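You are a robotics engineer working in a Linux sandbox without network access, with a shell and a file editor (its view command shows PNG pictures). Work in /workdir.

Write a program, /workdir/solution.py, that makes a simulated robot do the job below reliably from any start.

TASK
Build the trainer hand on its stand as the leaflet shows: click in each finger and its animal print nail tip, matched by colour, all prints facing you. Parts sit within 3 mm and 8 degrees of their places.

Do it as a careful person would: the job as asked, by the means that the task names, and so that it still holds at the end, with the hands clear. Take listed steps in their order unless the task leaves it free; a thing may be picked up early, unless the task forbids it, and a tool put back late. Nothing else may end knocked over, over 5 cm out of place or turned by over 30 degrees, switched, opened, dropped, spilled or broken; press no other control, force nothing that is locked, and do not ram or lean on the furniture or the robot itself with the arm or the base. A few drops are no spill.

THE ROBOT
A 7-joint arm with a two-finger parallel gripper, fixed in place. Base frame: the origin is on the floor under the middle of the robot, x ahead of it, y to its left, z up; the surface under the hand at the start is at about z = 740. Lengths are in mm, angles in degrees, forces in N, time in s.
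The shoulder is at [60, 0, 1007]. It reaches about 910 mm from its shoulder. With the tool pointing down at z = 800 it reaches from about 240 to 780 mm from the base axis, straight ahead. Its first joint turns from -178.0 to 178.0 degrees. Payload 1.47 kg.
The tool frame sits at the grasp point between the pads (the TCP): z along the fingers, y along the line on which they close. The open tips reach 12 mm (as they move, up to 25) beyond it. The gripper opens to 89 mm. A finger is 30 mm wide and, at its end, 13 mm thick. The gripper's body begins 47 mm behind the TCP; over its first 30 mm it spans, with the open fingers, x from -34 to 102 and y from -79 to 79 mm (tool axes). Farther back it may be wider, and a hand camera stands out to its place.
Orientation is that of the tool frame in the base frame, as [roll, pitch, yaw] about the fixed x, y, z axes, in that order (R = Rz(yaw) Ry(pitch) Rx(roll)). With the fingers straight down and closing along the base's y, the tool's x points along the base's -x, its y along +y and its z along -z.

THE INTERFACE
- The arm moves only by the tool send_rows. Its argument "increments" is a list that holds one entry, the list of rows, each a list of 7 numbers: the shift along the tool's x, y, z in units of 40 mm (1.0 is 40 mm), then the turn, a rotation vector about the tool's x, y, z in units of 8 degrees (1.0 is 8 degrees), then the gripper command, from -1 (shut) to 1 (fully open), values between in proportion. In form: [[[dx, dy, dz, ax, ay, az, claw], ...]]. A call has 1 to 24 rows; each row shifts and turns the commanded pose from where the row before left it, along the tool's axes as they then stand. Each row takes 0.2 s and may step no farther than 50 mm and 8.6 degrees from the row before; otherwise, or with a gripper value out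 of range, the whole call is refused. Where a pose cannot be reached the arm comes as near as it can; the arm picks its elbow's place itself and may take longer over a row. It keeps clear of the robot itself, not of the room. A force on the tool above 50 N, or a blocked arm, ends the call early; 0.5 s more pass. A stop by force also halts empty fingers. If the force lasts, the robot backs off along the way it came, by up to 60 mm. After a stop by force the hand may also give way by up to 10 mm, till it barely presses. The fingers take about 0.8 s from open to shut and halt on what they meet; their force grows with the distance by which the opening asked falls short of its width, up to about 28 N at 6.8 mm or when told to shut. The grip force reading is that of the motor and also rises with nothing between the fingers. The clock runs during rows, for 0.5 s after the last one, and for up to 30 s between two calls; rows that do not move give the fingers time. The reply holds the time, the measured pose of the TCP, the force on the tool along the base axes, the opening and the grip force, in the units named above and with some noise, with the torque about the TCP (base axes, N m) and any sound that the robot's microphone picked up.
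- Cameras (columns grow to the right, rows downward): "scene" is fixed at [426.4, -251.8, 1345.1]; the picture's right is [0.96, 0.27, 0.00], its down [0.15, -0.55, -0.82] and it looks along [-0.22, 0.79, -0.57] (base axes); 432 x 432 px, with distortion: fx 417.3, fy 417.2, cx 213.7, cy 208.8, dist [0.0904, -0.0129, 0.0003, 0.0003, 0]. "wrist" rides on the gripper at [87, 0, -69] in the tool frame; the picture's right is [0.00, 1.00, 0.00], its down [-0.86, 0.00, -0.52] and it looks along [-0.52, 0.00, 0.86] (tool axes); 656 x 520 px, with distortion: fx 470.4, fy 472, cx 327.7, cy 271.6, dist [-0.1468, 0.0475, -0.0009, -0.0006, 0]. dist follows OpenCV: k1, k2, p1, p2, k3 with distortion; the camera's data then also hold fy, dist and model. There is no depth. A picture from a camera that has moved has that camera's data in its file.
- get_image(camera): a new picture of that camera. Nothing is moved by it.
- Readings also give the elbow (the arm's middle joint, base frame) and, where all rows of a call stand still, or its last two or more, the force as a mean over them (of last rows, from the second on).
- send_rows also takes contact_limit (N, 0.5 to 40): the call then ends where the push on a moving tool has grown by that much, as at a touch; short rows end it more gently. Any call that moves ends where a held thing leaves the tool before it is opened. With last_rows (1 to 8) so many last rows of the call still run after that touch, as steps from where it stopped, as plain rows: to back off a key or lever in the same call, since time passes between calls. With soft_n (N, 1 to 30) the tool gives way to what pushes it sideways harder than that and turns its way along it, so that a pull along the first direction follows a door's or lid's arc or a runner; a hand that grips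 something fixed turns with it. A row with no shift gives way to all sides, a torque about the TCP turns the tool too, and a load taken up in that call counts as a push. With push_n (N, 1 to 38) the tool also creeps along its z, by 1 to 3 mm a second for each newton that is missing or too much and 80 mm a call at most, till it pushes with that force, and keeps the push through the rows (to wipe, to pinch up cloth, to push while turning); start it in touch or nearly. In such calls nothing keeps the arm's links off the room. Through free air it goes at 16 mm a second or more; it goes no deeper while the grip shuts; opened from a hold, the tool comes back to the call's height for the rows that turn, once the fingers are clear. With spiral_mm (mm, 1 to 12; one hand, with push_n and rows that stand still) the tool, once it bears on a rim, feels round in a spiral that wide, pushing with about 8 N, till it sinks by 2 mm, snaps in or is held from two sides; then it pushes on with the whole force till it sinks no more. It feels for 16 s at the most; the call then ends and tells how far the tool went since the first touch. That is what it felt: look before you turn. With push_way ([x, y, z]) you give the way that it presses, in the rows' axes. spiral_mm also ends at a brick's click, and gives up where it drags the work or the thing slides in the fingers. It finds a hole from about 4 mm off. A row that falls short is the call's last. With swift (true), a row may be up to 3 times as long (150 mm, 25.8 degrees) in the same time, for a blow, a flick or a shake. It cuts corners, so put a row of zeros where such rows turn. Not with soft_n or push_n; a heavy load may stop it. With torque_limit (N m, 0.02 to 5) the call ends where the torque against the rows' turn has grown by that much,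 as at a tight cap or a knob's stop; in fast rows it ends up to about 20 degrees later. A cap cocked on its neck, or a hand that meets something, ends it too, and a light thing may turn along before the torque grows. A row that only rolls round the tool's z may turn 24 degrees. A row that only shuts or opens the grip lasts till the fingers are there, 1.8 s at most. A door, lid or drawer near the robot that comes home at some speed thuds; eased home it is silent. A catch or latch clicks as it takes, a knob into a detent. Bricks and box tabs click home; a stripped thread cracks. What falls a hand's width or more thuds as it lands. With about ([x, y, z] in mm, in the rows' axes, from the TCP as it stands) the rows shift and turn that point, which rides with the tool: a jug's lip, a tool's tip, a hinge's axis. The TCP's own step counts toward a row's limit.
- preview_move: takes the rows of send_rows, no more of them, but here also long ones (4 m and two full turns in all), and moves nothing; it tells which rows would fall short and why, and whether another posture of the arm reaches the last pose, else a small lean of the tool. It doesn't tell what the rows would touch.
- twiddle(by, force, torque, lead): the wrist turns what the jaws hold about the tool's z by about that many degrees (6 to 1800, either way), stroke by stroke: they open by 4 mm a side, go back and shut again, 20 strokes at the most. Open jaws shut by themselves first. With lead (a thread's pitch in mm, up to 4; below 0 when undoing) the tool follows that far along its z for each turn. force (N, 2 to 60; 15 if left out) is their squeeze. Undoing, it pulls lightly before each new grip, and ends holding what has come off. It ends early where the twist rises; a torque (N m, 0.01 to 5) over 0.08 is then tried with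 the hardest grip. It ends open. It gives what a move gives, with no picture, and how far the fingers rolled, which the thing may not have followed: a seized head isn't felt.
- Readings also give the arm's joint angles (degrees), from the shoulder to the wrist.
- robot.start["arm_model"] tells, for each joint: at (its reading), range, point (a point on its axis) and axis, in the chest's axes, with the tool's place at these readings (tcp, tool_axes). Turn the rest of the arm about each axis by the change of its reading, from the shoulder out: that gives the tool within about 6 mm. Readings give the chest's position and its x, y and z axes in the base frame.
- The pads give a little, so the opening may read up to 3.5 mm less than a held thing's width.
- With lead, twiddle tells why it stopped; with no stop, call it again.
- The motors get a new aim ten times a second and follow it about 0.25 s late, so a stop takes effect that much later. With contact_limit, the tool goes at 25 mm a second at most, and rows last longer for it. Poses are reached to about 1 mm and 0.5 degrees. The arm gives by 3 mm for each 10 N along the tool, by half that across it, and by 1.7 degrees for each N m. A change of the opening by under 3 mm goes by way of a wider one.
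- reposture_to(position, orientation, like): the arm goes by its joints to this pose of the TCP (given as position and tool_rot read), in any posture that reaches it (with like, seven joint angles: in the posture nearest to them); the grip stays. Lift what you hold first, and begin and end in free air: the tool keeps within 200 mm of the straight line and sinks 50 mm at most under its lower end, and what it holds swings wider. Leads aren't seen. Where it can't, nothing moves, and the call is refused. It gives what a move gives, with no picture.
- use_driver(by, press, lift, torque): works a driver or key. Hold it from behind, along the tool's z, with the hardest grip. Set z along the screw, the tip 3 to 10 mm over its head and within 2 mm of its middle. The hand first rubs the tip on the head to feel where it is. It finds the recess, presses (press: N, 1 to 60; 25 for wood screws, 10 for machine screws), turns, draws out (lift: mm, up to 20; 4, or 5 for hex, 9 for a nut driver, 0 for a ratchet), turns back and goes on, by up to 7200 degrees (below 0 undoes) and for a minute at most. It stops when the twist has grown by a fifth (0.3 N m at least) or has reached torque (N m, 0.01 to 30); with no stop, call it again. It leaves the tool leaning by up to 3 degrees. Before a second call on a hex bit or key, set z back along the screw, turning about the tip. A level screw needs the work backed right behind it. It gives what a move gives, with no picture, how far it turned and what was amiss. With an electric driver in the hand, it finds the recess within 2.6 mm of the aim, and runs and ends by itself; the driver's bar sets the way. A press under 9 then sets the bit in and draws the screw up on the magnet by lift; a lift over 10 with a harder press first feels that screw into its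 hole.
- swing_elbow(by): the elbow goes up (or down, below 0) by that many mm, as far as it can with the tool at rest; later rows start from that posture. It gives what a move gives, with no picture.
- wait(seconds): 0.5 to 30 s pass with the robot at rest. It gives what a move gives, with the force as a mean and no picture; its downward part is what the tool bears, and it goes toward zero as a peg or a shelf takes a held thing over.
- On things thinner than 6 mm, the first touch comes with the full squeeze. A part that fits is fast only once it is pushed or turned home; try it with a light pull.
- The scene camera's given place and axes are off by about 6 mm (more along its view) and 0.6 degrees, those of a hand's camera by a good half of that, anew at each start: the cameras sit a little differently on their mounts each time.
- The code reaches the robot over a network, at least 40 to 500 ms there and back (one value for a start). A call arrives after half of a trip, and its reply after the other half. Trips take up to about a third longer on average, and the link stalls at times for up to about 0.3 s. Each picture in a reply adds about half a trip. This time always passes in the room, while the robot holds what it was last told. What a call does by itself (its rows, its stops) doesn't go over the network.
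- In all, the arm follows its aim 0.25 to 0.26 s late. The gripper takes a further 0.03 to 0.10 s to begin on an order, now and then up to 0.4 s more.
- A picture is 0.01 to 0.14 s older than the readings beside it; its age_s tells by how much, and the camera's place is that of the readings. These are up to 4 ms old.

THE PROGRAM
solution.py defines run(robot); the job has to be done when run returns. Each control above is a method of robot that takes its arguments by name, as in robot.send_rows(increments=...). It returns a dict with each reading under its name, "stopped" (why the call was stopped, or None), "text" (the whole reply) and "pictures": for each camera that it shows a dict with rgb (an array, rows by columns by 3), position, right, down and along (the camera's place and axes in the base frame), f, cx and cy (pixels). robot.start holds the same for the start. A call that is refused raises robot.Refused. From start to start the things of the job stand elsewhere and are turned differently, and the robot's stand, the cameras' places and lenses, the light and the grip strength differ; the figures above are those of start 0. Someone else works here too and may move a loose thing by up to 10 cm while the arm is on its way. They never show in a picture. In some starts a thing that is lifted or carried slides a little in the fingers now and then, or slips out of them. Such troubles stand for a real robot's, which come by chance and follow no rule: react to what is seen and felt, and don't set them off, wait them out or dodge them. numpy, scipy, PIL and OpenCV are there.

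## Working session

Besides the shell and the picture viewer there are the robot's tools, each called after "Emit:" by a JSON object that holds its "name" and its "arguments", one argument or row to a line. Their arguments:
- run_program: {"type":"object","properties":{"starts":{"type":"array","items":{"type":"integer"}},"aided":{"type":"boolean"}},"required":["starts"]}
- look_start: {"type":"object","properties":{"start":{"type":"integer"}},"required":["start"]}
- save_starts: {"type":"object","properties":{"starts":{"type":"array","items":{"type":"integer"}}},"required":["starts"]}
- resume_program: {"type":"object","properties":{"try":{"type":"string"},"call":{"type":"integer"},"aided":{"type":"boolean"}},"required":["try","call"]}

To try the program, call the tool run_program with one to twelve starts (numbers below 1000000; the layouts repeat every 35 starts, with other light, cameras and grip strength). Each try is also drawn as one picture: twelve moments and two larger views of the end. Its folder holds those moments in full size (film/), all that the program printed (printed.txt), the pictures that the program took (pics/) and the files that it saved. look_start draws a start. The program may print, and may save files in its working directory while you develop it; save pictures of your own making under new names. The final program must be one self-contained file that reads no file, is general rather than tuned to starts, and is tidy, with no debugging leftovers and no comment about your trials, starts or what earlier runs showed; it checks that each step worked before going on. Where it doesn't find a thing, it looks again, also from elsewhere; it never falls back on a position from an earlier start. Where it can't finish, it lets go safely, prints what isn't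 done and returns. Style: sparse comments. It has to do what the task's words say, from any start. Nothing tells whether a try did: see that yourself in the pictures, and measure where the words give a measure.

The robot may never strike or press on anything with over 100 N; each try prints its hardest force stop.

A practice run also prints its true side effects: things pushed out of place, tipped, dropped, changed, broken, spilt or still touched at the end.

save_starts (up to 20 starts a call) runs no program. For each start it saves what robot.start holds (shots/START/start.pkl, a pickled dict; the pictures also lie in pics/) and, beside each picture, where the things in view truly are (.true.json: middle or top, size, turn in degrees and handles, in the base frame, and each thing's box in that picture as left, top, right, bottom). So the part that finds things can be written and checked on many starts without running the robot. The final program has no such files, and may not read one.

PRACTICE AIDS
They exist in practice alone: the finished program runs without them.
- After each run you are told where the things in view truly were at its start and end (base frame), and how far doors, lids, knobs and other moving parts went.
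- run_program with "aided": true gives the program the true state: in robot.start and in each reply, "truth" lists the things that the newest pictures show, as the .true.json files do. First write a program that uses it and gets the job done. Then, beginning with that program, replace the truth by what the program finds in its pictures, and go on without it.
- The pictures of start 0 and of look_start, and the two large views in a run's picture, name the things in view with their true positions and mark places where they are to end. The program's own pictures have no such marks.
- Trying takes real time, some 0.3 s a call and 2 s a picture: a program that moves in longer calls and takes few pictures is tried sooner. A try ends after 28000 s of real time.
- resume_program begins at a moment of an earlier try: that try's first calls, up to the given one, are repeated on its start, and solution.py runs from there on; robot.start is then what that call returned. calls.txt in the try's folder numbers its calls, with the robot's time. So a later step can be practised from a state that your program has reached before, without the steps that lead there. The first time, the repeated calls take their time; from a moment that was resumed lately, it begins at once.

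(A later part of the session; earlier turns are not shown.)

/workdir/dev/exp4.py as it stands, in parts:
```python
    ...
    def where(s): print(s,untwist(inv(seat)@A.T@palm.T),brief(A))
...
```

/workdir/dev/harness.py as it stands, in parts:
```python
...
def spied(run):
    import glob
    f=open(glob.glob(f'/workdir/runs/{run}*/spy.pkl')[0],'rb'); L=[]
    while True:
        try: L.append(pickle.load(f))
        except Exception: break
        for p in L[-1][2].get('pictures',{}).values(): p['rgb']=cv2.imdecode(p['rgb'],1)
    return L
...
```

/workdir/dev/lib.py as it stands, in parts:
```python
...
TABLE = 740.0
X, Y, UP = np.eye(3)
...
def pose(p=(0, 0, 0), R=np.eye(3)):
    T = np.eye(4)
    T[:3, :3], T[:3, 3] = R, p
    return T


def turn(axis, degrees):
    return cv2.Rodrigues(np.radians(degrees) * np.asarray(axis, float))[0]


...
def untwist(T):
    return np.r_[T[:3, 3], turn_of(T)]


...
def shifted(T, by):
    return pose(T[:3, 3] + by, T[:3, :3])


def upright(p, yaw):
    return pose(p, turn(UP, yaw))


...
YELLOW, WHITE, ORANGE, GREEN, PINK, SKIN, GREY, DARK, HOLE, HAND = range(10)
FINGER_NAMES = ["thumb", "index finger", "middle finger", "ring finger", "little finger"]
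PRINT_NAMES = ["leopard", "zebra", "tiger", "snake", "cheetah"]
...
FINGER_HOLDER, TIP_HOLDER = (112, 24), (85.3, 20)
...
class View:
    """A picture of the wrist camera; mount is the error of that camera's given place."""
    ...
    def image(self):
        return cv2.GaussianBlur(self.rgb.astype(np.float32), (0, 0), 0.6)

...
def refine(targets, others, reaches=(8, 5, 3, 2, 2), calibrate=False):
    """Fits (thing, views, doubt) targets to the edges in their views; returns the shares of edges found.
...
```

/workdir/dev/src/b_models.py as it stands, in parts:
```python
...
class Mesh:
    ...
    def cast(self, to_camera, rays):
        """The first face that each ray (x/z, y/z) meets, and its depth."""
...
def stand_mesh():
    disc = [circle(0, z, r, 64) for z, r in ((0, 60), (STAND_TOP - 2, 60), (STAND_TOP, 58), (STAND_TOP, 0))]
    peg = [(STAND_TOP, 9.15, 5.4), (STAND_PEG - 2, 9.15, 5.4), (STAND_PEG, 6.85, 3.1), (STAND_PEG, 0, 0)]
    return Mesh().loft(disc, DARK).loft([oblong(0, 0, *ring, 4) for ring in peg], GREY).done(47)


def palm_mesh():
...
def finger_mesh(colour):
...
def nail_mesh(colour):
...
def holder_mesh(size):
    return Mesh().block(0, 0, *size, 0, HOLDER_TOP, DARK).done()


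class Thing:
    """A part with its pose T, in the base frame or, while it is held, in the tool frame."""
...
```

View /tmp/a.png

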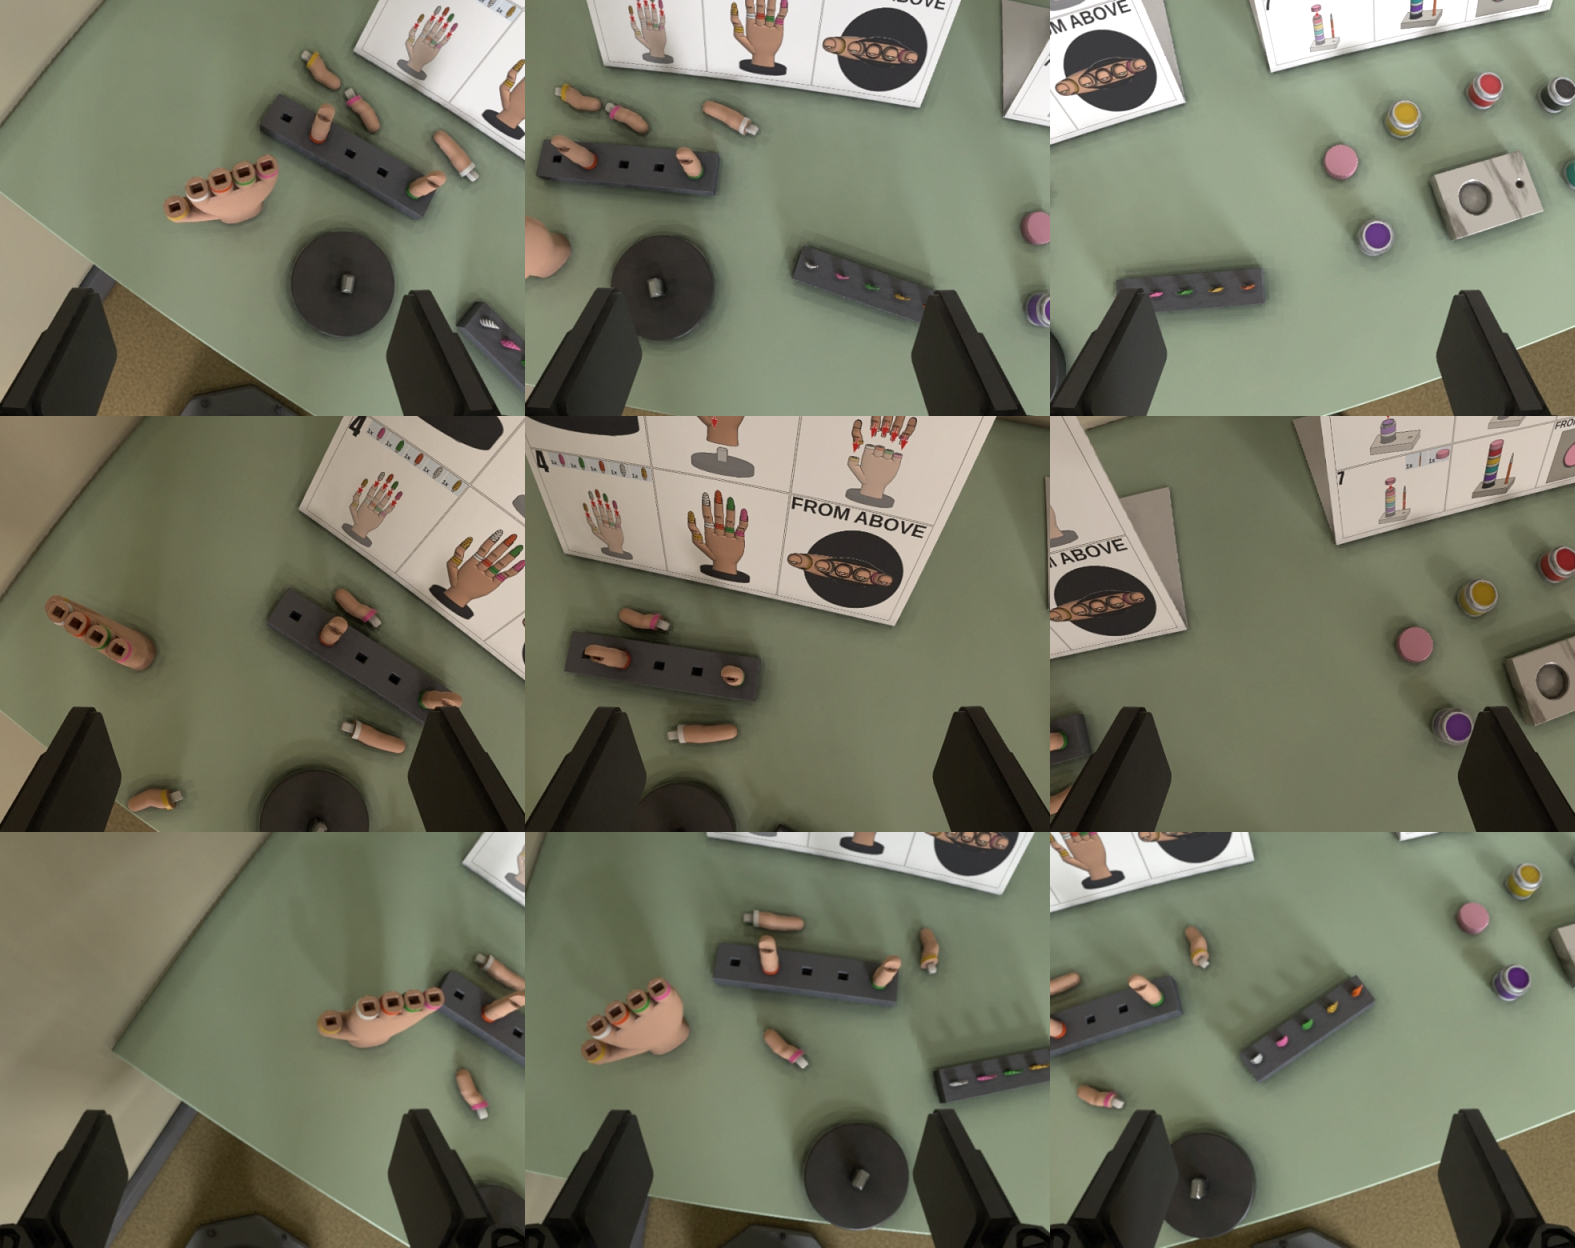

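```bash
cd /workdir/dev; cat >> harness.py <<'E'
def views_of(run,mount=None):
    mount=np.eye(4) if mount is None else mount; V=[]; o=89; T={}
    for n,kw,r in spied(run):
        o=r.get('opening',o)
        for t in r.get('truth',[]): T.setdefault(t['name'],t)
        if n=='get_image' and 'wrist' in r['pictures']: V.append(View(r['pictures']['wrist'],o,mount))
    return V,T
def true_things(T):
    out=[]
    def add(n,mesh,Tm,c=None): t=Thing(n,mesh,c); t.T=Tm; out.append(t)
    for n,t in T.items():
        c=np.array(t['centre']); U=upright([*c[:2],740],t['yaw'])
        if n=='hand stand': add(n,stand_mesh(),U)
        if n=='trainer palm': add(n,palm_mesh(),U@pose([14.5,0,0]))
        if n=='finger holder': add(n,holder_mesh(FINGER_HOLDER),U)
        if n=='tip holder': add(n,holder_mesh(TIP_HOLDER),U)
        for i in range(5):
            if n=='trainer '+FINGER_NAMES[i]:
                m=finger_mesh(i); R=turn(UP,t['yaw'])@turn(X,t['tilt'] if t['tilt']<99 else -t['tilt'])
                add(n,m,pose(c-R@(m.middle-[0,0,.6]),R),i)
            if n==PRINT_NAMES[i]+' nail tip': add(n,nail_mesh(i),shifted(U,UP*20),i)
    return out
E
cat > /tmp/t.py <<'E'
from harness import *
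S={}
for s in (5,13,4,11,15,17,24,32):
    V,T=views_of(f'013_start{s}'); V=V[:3]; th=true_things(T)
    big=[t for t in th if t.colour is None]
    sc=refine([(t,V,np.array([.7,.7,.2,.1,.1,.5])) for t in big],th,(8,6,4,3,2,2),True)
    sm=[t for t in th if t.colour is not None and 'nail' not in t.name]
    sc2=refine([(t,V,np.array([1,1,.7,3,3,3]) if t.T[2,2]<.5 else np.array([1,1,.2,.2,.2,1])) for t in sm],th,(3,3,2,2))
    print(s,untwist(V[0].mount),np.round(sc,2),[(t.name[8:11],T[t.name]['tilt'],round(float(x),2)) for t,x in zip(sm,sc2)])
    for v in V:
        g=np.stack(np.meshgrid(np.arange(656),np.arange(520)),-1).astype(np.float32)[::2,::2]
        K=np.array([[v.f[0],0,v.centre[0]],[0,v.f[1],v.centre[1]],[0,0,1]])
        rays=cv2.undistortPoints(g.reshape(-1,1,2),K,v.dist)[:,0]
        im=v.image[::2,::2]; mat=np.full(len(rays),-1); dep=np.full(len(rays),np.inf)
        for t in th:
            f,z=t.mesh.cast(inv(v.T)@t.T,rays); k=z<dep; dep[k]=z[k]; m=t.mesh.material[f[k]]; mat[k]=np.where((m<5)&('nail' in t.name),m+20,m)
        f,z=v.hand.cast(inv(v.T)@v.tool,rays); mat[f>=0]=HAND; mat=mat.reshape(im.shape[:2])
        l=np.log(im+4); green=(mat<0)&(l[...,1]>l[...,0])&(l[...,1]>l[...,2]+.1); tab=np.median(l[green],0); print('   table',np.exp(tab).round(),end='')
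        d=l-tab; F=np.stack([d[...,0]-d[...,1],d[...,2]-d[...,1],d[...,1]],-1)
        mat[green]=10
        for m in np.unique(mat):
            k=(mat==m)
            if m>=5 and m<20: k=cv2.erode(k.astype(np.uint8),np.ones((3,3),np.uint8))>0
            S.setdefault(m,[]).append(F[k][::max(1,k.sum()//400)])
    print()
names=dict(enumerate('YELLOW WHITE ORANGE GREEN PINK SKIN GREY DARK HOLE HAND TABLE'.split()))
for m in sorted(S):
    F=np.vstack(S[m])
    if len(F) and m>=0: print(names.get(m,m),len(F),*np.percentile(F,[5,25,50,75,95],axis=0).T.round(2))
E
time /tmp/py /tmp/t.py
```

```text
5 [ 1.44 -1.28  4.36 -0.09  0.33  0.35] [0.8  0.84 0.7  0.65] [('thu', 95, 0.0), ('ind', 0, 0.86), ('mid', 0, 0.84), ('rin', 0, 0.81), ('lit', 91, 0.88)]
   table [68. 71. 51.]   table [72. 75. 55.]   table [88. 93. 71.]
13 [0.68 1.1  2.86 0.24 0.22 0.36] [0.   0.33 0.73 0.52] [('thu', 95, 0.39), ('ind', 92, 0.45), ('mid', 0, 0.35), ('rin', 0, 0.45), ('lit', 91, 0.43)]
   table [85. 86. 61.]   table [ 98. 102.  78.]   table [101. 106.  81.]
4 [ 2.82 -2.13 -0.78 -0.37  0.52 -0.46] [0.85 0.94 0.66 0.78] [('thu', 95, 0.97), ('ind', 92, 0.92), ('mid', 0, 0.88), ('rin', 0, 0.9), ('lit', 100, 0.29)]
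   table [85. 91. 72.]   table [85. 93. 76.]   table [101. 111.  92.]
11 [ 1.36 -0.18  2.12 -0.02  0.19 -0.38] [0.87 0.94 0.87 0.92] [('thu', 100, 0.19), ('ind', 92, 0.96), ('mid', 0, 0.94), ('rin', 0, 0.95), ('lit', 91, 0.93)]
   table [79. 87. 67.]   table [76. 85. 67.]   table [84. 94. 76.]
15 [-2.46 -4.28  2.6  -0.35 -0.04 -0.4 ] [0.85 0.96 0.76 0.64] [('thu', 100, 0.15), ('ind', 92, 0.91), ('mid', 0, 0.88), ('rin', 0, 0.91), ('lit', 95, 0.87)]
   table [74. 82. 64.]   table [79. 87. 70.]   table [87. 98. 79.]
17 [-0.26 -0.41  7.4  -0.3   0.02 -0.16] [0.88 0.84 0.2  0.68] [('thu', 95, 0.9), ('ind', 92, 0.92), ('mid', 0, 0.93), ('rin', 0, 0.74), ('lit', 91, 0.9)]
   table [70. 71. 52.]   table [74. 76. 57.]   table [74. 76. 58.]
24 [ 2.46  0.34 -4.85 -0.39 -0.15  0.22] [0.78 0.9  0.66 0.82] [('thu', 100, 0.17), ('ind', 92, 0.78), ('mid', 0, 0.93), ('rin', 0, 0.86), ('lit', 91, 0.91)]
   table [76. 83. 64.]   table [74. 80. 63.]   table [90. 99. 80.]
32 [ 0.7  -2.98 -2.12 -0.1   0.12  0.17] [0.91 0.88 0.75 0.96] [('thu', 100, 0.27), ('ind', 92, 0.84), ('mid', 0, 0.89), ('rin', 0, 0.86), ('lit', 100, 0.27)]
   table [73. 91. 78.]   table [74. 94. 80.]   table [75. 95. 84.]
YELLOW 633 [0.01 0.27 0.36 0.39 0.42] [-1.16 -0.75 -0.3  -0.07  0.02] [-0.78 -0.43 -0.28 -0.12  0.15]
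WHITE 761 [0.09 0.13 0.15 0.18 0.36] [-0.03  0.09  0.13  0.17  0.21] [-0.54 -0.02  0.17  0.33  0.52]
ORANGE 507 [0.42 0.77 0.91 1.03 1.16] [-0.65 -0.39 -0.24 -0.14  0.04] [-1.73 -1.2  -0.95 -0.61 -0.29]
GREEN 489 [-0.64 -0.43 -0.22 -0.05  0.3 ] [-0.79 -0.58 -0.43 -0.3  -0.1 ] [-1.26 -0.78 -0.44 -0.25  0.05]
PINK 754 [0.04 0.4  0.75 0.94 1.06] [-0.06  0.08  0.41  0.56  0.68] [-1.26 -0.79 -0.54 -0.28  0.12]
SKIN 8751 [0.32 0.37 0.38 0.4  0.44] [-0.15 -0.07 -0.02  0.02  0.06] [-0.69 -0.33 -0.16  0.05  0.25]
GREY 1149 [0.04 0.1  0.12 0.14 0.22] [-0.05  0.05  0.1   0.14  0.19] [-1.35 -0.55 -0.26  0.01  0.31]
DARK 10029 [0.06 0.09 0.11 0.13 0.17] [0.07 0.15 0.2  0.23 0.28] [-1.36 -1.09 -0.88 -0.76 -0.6 ]
HOLE 649 [0.37 0.57 0.68 0.81 1.03] [-0.4  -0.25 -0.16 -0.06  0.14] [-2.49 -2.28 -1.9  -1.55 -0.26]
HAND 9813 [-0.01  0.08  0.12  0.15  0.21] [-0.07 -0.    0.04  0.08  0.14] [-1.95 -1.39 -1.23 -0.84  0.16]
TABLE 9646 [-0.02 -0.01 -0.    0.01  0.02] [-0.05 -0.01  0.    0.02  0.04] [-0.3  -0.08  0.    0.06  0.15]
20 241 [0.24 0.29 0.33 0.35 0.39] [-1.12 -0.77 -0.58 -0.35 -0.09] [-0.99 -0.68 -0.37 -0.12  0.06]
21 317 [0.08 0.09 0.1  0.11 0.13] [0.1  0.19 0.21 0.23 0.25] [-0.84 -0.29  0.05  0.25  0.44]
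22 198 [0.31 0.63 0.84 0.96 1.03] [-1.3  -0.83 -0.45 -0.12  0.12] [-1.46 -1.06 -0.8  -0.59 -0.42]
23 270 [-0.69 -0.56 -0.43 -0.27 -0.06] [-0.8  -0.6  -0.45 -0.28 -0.01] [-0.98 -0.74 -0.43 -0.2  -0.02]
24 296 [0.47 0.66 0.76 0.86 0.93] [0.3  0.45 0.54 0.62 0.67] [-1.32 -0.89 -0.62 -0.46 -0.32]
real	0m14.272s
user	0m20.681s
sys	0m0.510s
```

```bash
cd /workdir/dev; ls; cat build.sh; wc -l src/*.py; cat src/a_geometry.py src/b_models.py
```

```text
__pycache__
arm.py
base.py
body.pkl
build.sh
cal.pkl
collect.py
exp1.py
exp2.py
exp3.py
exp4.py
fing.pkl
fit_fingers.py
fit_nail.py
fit_palm.py
harness.py
joint.py
layouts.py
lib.py
mont.py
shape.py
src
vis.py
#!/bin/bash
cd /workdir/dev; cat src/*.py > lib.py
   91 src/a_geometry.py
  204 src/b_models.py
  152 src/c_vision.py
  253 src/d_arm.py
  700 total
"""Builds the trainer hand: palm onto the stand, five fingers, five nail tips.

Part frames: x runs from the thumb to the little finger, the prints face -y, z is up.
"""
import cv2
import numpy as np
from numpy.linalg import inv, norm
from scipy.spatial import cKDTree
from scipy.spatial.transform import Rotation

TABLE = 740.0
X, Y, UP = np.eye(3)
CORNERS = np.array([[x, y, z] for x in (-1, 1) for y in (-1, 1) for z in (-1, 1)], float)


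class Trouble(Exception):
    """A step that could not be done."""


# ---------------------------------------------------------------- geometry

def unit(v):
    return v / (norm(v, axis=-1, keepdims=True) + 1e-12)


def pose(p=(0, 0, 0), R=np.eye(3)):
    T = np.eye(4)
    T[:3, :3], T[:3, 3] = R, p
    return T


def turn(axis, degrees):
    return cv2.Rodrigues(np.radians(degrees) * np.asarray(axis, float))[0]


def turn_of(R):
    return Rotation.from_matrix(R[:3, :3]).as_rotvec(degrees=True)


def twist(x):
    return pose(x[:3], turn(x[3:], 1))


def untwist(T):
    return np.r_[T[:3, 3], turn_of(T)]


def apply(T, points):
    return np.asarray(points) @ T[:3, :3].T + T[:3, 3]


def shifted(T, by):
    return pose(T[:3, 3] + by, T[:3, :3])


def upright(p, yaw):
    return pose(p, turn(UP, yaw))


def heading(degrees):
    return turn(UP, degrees)[:, 0]


def bearing(v):
    return float(np.degrees(np.arctan2(v[1], v[0])))


def wrap(degrees):
    return (degrees + 180) % 360 - 180


def angle(A, B):
    return norm(turn_of(A[:3, :3].T @ B[:3, :3]))


def distance(A, B):
    return norm(A[:3, 3] - B[:3, 3])


def between(A, B, step=40, turn_step=8):
    shift, spin = B[:3, 3] - A[:3, 3], turn_of(A[:3, :3].T @ B[:3, :3])
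    n = int(max(norm(shift) / step, norm(spin) / turn_step) - 1e-6) + 1
    return [pose(A[:3, 3] + shift * t, A[:3, :3] @ turn(spin, t)) for t in np.arange(1, n + 1) / n]


def box_cloud(low, high, step):
    axes = [np.linspace(a, b, int((b - a) / step) + 2) for a, b in zip(low, high)]
    grid = np.stack(np.meshgrid(*axes), -1).reshape(-1, 3)
    return grid[(np.isclose(grid, low) | np.isclose(grid, high)).any(1)]


# ---------------------------------------------------------------- the kit's shapes

YELLOW, WHITE, ORANGE, GREEN, PINK, SKIN, GREY, DARK, HOLE, HAND = range(10)
FINGER_NAMES = ["thumb", "index finger", "middle finger", "ring finger", "little finger"]
PRINT_NAMES = ["leopard", "zebra", "tiger", "snake", "cheetah"]

STAND_TOP, STAND_PEG = 18.0, 43.0
SOCKETS = np.array([[-62.2, 0, 83.7], [-33.1, 0, 121], [-11, 0, 124], [11.1, 0, 121], [33.2, 0, 118]])
SOCKET_RADII = [11.3, 10.2, 10.4, 10.2, 9.7]
# height, middle, half width and half thickness
PALM_BODY = [(0, 0, 29.5, 21.5), (10, -0.5, 27.8, 20.5), (20, -1.5, 29.1, 19.8), (30, -3, 30.9, 19.3),
             (40, -2.2, 35.2, 18.7), (55, -0.7, 40.3, 17.7), (70, 0, 43.4, 16), (85, 0, 44.9, 13.9),
             (104, 0, 44.6, 9.1)]

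FINGER_PEG, BAND, DOME, LEDGE, NAIL_BED, SLOT_Y = 13.0, 6.1, 9.2, 17.6, -2.7, -4.2
FINGER_LENGTHS = [50.5, 65.6, 73.3, 67.2, 50.7]
BAND_RADII = [11.3, 10.1, 10.2, 10.0, 9.4]
# middle line and radius at equal steps from the band to the dome
FINGER_BENDS = [[-1.2, -3.4, -5.5, -7.7, -9.1, -9.4, -9.4, -9.4, -9.4],
                [-0.2, -1.5, -2.4, -3.6, -4.4, -4.7, -4.7, -4.7, -4.7],
                [0.0, -0.2, -0.5, -0.6, -0.8, -0.9, -0.9, -0.9, -0.9],
                [0.3, 0.6, 1.0, 1.4, 1.7, 1.9, 1.9, 1.9, 1.9],
                [1.4, 2.8, 4.4, 6.2, 7.3, 7.5, 7.5, 7.5, 7.5]]
FINGER_RADII = [[11.1, 11.0, 11.3, 10.7, 9.6, 9.0, 8.9, 8.7, 8.5],
                [10.2, 9.7, 10.3, 9.9, 9.2, 8.9, 8.8, 8.6, 8.1],
                [10.2, 10.0, 10.3, 9.9, 9.2, 9.0, 8.8, 8.6, 8.1],
                [9.7, 9.6, 10.0, 9.5, 8.9, 8.9, 8.7, 8.6, 8.1],
                [9.2, 9.7, 9.8, 9.1, 9.1, 8.9, 8.8, 8.6, 8.3]]

NAIL_LENGTH, NAIL_TAB = 29.1, 7.0
NAIL_WIDTHS = [(0, 6.1), (2.9, 6.7), (7.3, 6.9), (13.1, 6.9), (18.1, 6.8), (22.2, 6.3), (25.4, 5.0),
               (27.7, 3.2), (28.8, 1.5), (NAIL_LENGTH, 0.5)]
HOLDER_TOP = 20.0
FINGER_HOLDER, TIP_HOLDER = (112, 24), (85.3, 20)
FINGER_PITCH, TIP_PITCH = 44.5, 35.5


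class Mesh:
    """Triangles with a material each; 'plain' ones hide things but give no edges to match."""

    def __init__(self):
        self.V, self.F = np.zeros((0, 3)), np.zeros((0, 3), int)
        self.material, self.plain = np.zeros(0, int), np.zeros(0, bool)

    def loft(self, rings, material, plain=False):
        k, n = np.shape(rings)[:2]
        row = len(self.V) + np.arange(k - 1)[:, None] * n
        a, b = row + np.arange(n), row + (np.arange(n) + 1) % n
        faces = np.stack([np.stack([a, b, b + n], -1), np.stack([a, b + n, a + n], -1)], 2)
        self.V = np.vstack([self.V, np.reshape(rings, (-1, 3))])
        self.F = np.vstack([self.F, faces.reshape(-1, 3)])
        self.material = np.r_[self.material, np.repeat(np.broadcast_to(material, k - 1), 2 * n)]
        self.plain = np.r_[self.plain, np.repeat(np.broadcast_to(plain, k - 1), 2 * n)]
        return self

    def block(self, x, y, a, b, low, high, material):
        sizes = [(low, 0), (low, 1), (high, 1), (high, 0)]
        return self.loft([oblong(x, y, z, a * s, b * s, 4) for z, s in sizes], material)

    def done(self, crease=40):
        _, first, index = np.unique(np.round(self.V, 4) + 0.0, axis=0, return_index=True, return_inverse=True)
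        F = first[index.ravel()][self.F]
        N = np.cross(self.V[F[:, 1]] - self.V[F[:, 0]], self.V[F[:, 2]] - self.V[F[:, 0]])
        real = norm(N, axis=1) > 1e-7
        self.F, self.material, self.plain = F[real], self.material[real], self.plain[real]
        self.N, self.area = unit(N[real]), norm(N[real], axis=1) / 2
        edges = np.sort(np.stack([self.F, np.roll(self.F, -1, 1)], -1).reshape(-1, 2), 1)
        order = np.lexsort(edges.T)
        edges, face = edges[order], order // 3
        pair = np.flatnonzero((edges[1:] == edges[:-1]).all(1))
        pair = pair[~self.plain[face[pair]] & ~self.plain[face[pair + 1]]]
        self.edges, self.sides = edges[pair], np.stack([face[pair], face[pair + 1]], 1)
        a, b = self.sides.T
        bent = (self.N[a] * self.N[b]).sum(1) < np.cos(np.radians(crease))
        self.sharp = bent | (self.material[a] != self.material[b])
        self.middle = (self.V.min(0) + self.V.max(0)) / 2
        self.radius = norm(self.V - self.middle, axis=1).max()
        return self

    def samples(self, n):
        """Points spread over the surface, and their faces."""
        total = np.cumsum(self.area)
        face = np.searchsorted(total, (np.arange(n) + 0.5) / n * total[-1])
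        weights = np.random.default_rng(0).dirichlet(np.ones(3), n)
        return (self.V[self.F[face]] * weights[..., None]).sum(1), face

    def facing(self, eye):
        return ((eye - self.V[self.F[:, 0]]) * self.N).sum(1) > 0

    def cast(self, to_camera, rays):
        """The first face that each ray (x/z, y/z) meets, and its depth."""
        face, depth = np.full(len(rays), -1), np.full(len(rays), np.inf)
        V = apply(to_camera, self.V)
        f = np.flatnonzero(self.facing(inv(to_camera)[:3, 3]) & (V[self.F, 2].min(1) > 5))
        if not len(f):
            return face, depth
        z = V[self.F[f], 2]
        corners = V[self.F[f], :2] / z[..., None]
        low, high = corners.min(1), corners.max(1)
        near = np.flatnonzero(((rays >= low.min(0)) & (rays <= high.max(0))).all(1))
        x, y = rays[near, :1], rays[near, 1:]
        i, j = np.nonzero((x >= low[:, 0]) & (x <= high[:, 0]) & (y >= low[:, 1]) & (y <= high[:, 1]))
        i = near[i]
        d = corners[j] - rays[i, None]
        a, b = np.roll(d, -1, 1), np.roll(d, -2, 1)
        w = a[..., 0] * b[..., 1] - a[..., 1] * b[..., 0]
        w = w / (w.sum(1, keepdims=True) + 1e-30)
        inside = (w >= -1e-9).all(1) & (w.sum(1) > 0.5)
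        i, j = i[inside], j[inside]
        hit = 1 / (w[inside] / z[j]).sum(1)
        order = np.argsort(-hit)
        face[i[order]], depth[i[order]] = f[j[order]], hit[order]
        return face, depth


def oval(x, y, z, a, b, n=32, power=1.0):
    t = (np.arange(n) + 0.5) * 2 * np.pi / n
    c, s = np.cos(t), np.sin(t)
    return np.stack([x + a * np.sign(c) * abs(c) ** power, y + b * np.sign(s) * abs(s) ** power, np.full(n, z)], 1)


def circle(x, z, r, n=32):
    return oval(x, 0, z, r, r, n)


def oblong(x, y, z, a, b, n=32):
    return oval(x, y, z, a, b, n, 0)


def stand_mesh():
    disc = [circle(0, z, r, 64) for z, r in ((0, 60), (STAND_TOP - 2, 60), (STAND_TOP, 58), (STAND_TOP, 0))]
    peg = [(STAND_TOP, 9.15, 5.4), (STAND_PEG - 2, 9.15, 5.4), (STAND_PEG, 6.85, 3.1), (STAND_PEG, 0, 0)]
    return Mesh().loft(disc, DARK).loft([oblong(0, 0, *ring, 4) for ring in peg], GREY).done(47)


def palm_mesh():
    body = [(0, 0, 0, 0)] + PALM_BODY + [(PALM_BODY[-1][0], 0, 0, 0)]
    mesh = Mesh().loft([oval(x, 0, z, a, b, power=0.77) for z, x, a, b in body], SKIN)
    slant = turn(Y, -52.7)
    mesh.loft([circle(0, 0, r) @ slant.T + [x, 0, z] for x, z, r in ((-28, 41.2, 16.5), (-62, 67.1, 12))], SKIN, True)
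    for colour, ((x, _, z), r) in enumerate(zip(SOCKETS, SOCKET_RADII)):
        low = z - 21 if colour == YELLOW else 92
        rings = [circle(x, low, 0), circle(x, low, r), circle(x, z - 6.8, r), circle(x, z, r),
                 oblong(x, 0, z, 6.15, 4.9), oblong(x, 0, z - 1, 5.15, 3.9), oblong(x, 0, z - 2, 5.15, 3.9),
                 oblong(x, 0, z - 13, 5.15, 3.9), oblong(x, 0, z - 13, 0, 0)]
        mesh.loft(rings, [SKIN, SKIN, colour, SKIN, SKIN, HOLE, HOLE, HOLE], [False] * 6 + [True] * 2)
    return mesh.done()


def slot_of(colour):
    return np.array([FINGER_BENDS[colour][-1], SLOT_Y, FINGER_LENGTHS[colour] - LEDGE])


def finger_mesh(colour):
    slot, top = slot_of(colour), FINGER_LENGTHS[colour] - DOME
    knots = np.linspace(BAND, top, 9)
    rings = [oblong(0, 0, z, a, b) for z, a, b in
             ((-FINGER_PEG, 0, 0), (-FINGER_PEG, 3.5, 2.4), (1 - FINGER_PEG, 4.5, 3.4), (0, 4.5, 3.4))]
    rings += [circle(0, z, BAND_RADII[colour]) for z in (0, BAND)]
    below = [(z, 1) for z in np.r_[knots[knots < slot[2] - 1], slot[2]]]
    above = [(z, 1) for z in (slot[2], (slot[2] + top) / 2)]
    above += [(top + DOME * np.sin(a), np.cos(a)) for a in np.linspace(0, np.pi / 2, 7)]
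    for k, (z, scale) in enumerate(below + above):
        r = scale * np.interp(z, knots, FINGER_RADII[colour])
        rings.append(oval(np.interp(z, knots, FINGER_BENDS[colour]), 0, z, r, 0.98 * r))
        if k >= len(below):
            rings[-1][:, 1] = np.maximum(rings[-1][:, 1], NAIL_BED)
    materials = [GREY, GREY, GREY, SKIN, colour, colour] + [SKIN] * (len(rings) - 7)
    mouth = [oblong(slot[0], slot[1], slot[2] + 0.02, a, b, 4) for a, b in ((3.7, 1.25), (0, 0))]
    under = oblong(slot[0], slot[1], slot[2], 3.7, 1.25, 4)
    return Mesh().loft(rings, materials).loft([under] + mouth, HOLE).done()


def nail_mesh(colour):
    rings = []
    for z, half in NAIL_WIDTHS:
        x = np.linspace(-half, half, 9)
        y = -1.94 + 3.07 * (x / 7) ** 2 + 0.2 * (z / NAIL_LENGTH) ** 2
        rings.append(np.c_[np.r_[x, x[::-1]], np.r_[y, y[::-1] + 0.9], np.full(18, z)])
    rings = [(rings[0] + rings[0][::-1]) / 2] + rings + [(rings[-1] + rings[-1][::-1]) / 2]
    return Mesh().loft(rings, colour).block(0, 0, 3.25, 1.0, -NAIL_TAB, 4, GREY).done(170)


def holder_mesh(size):
    return Mesh().block(0, 0, *size, 0, HOLDER_TOP, DARK).done()


class Thing:
    """A part with its pose T, in the base frame or, while it is held, in the tool frame."""

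    def __init__(self, name, mesh, colour=None):
        self.name, self.mesh, self.colour = name, mesh, colour
        self.T, self.held, self.fixed = None, False, False
        self.points = mesh.samples(int(np.clip(mesh.area.sum() / 14, 150, 1500)))[0]

    @property
    def middle(self):
        return apply(self.T, self.mesh.middle)

    @property
    def cloud(self):
        return apply(self.T, self.points)
```

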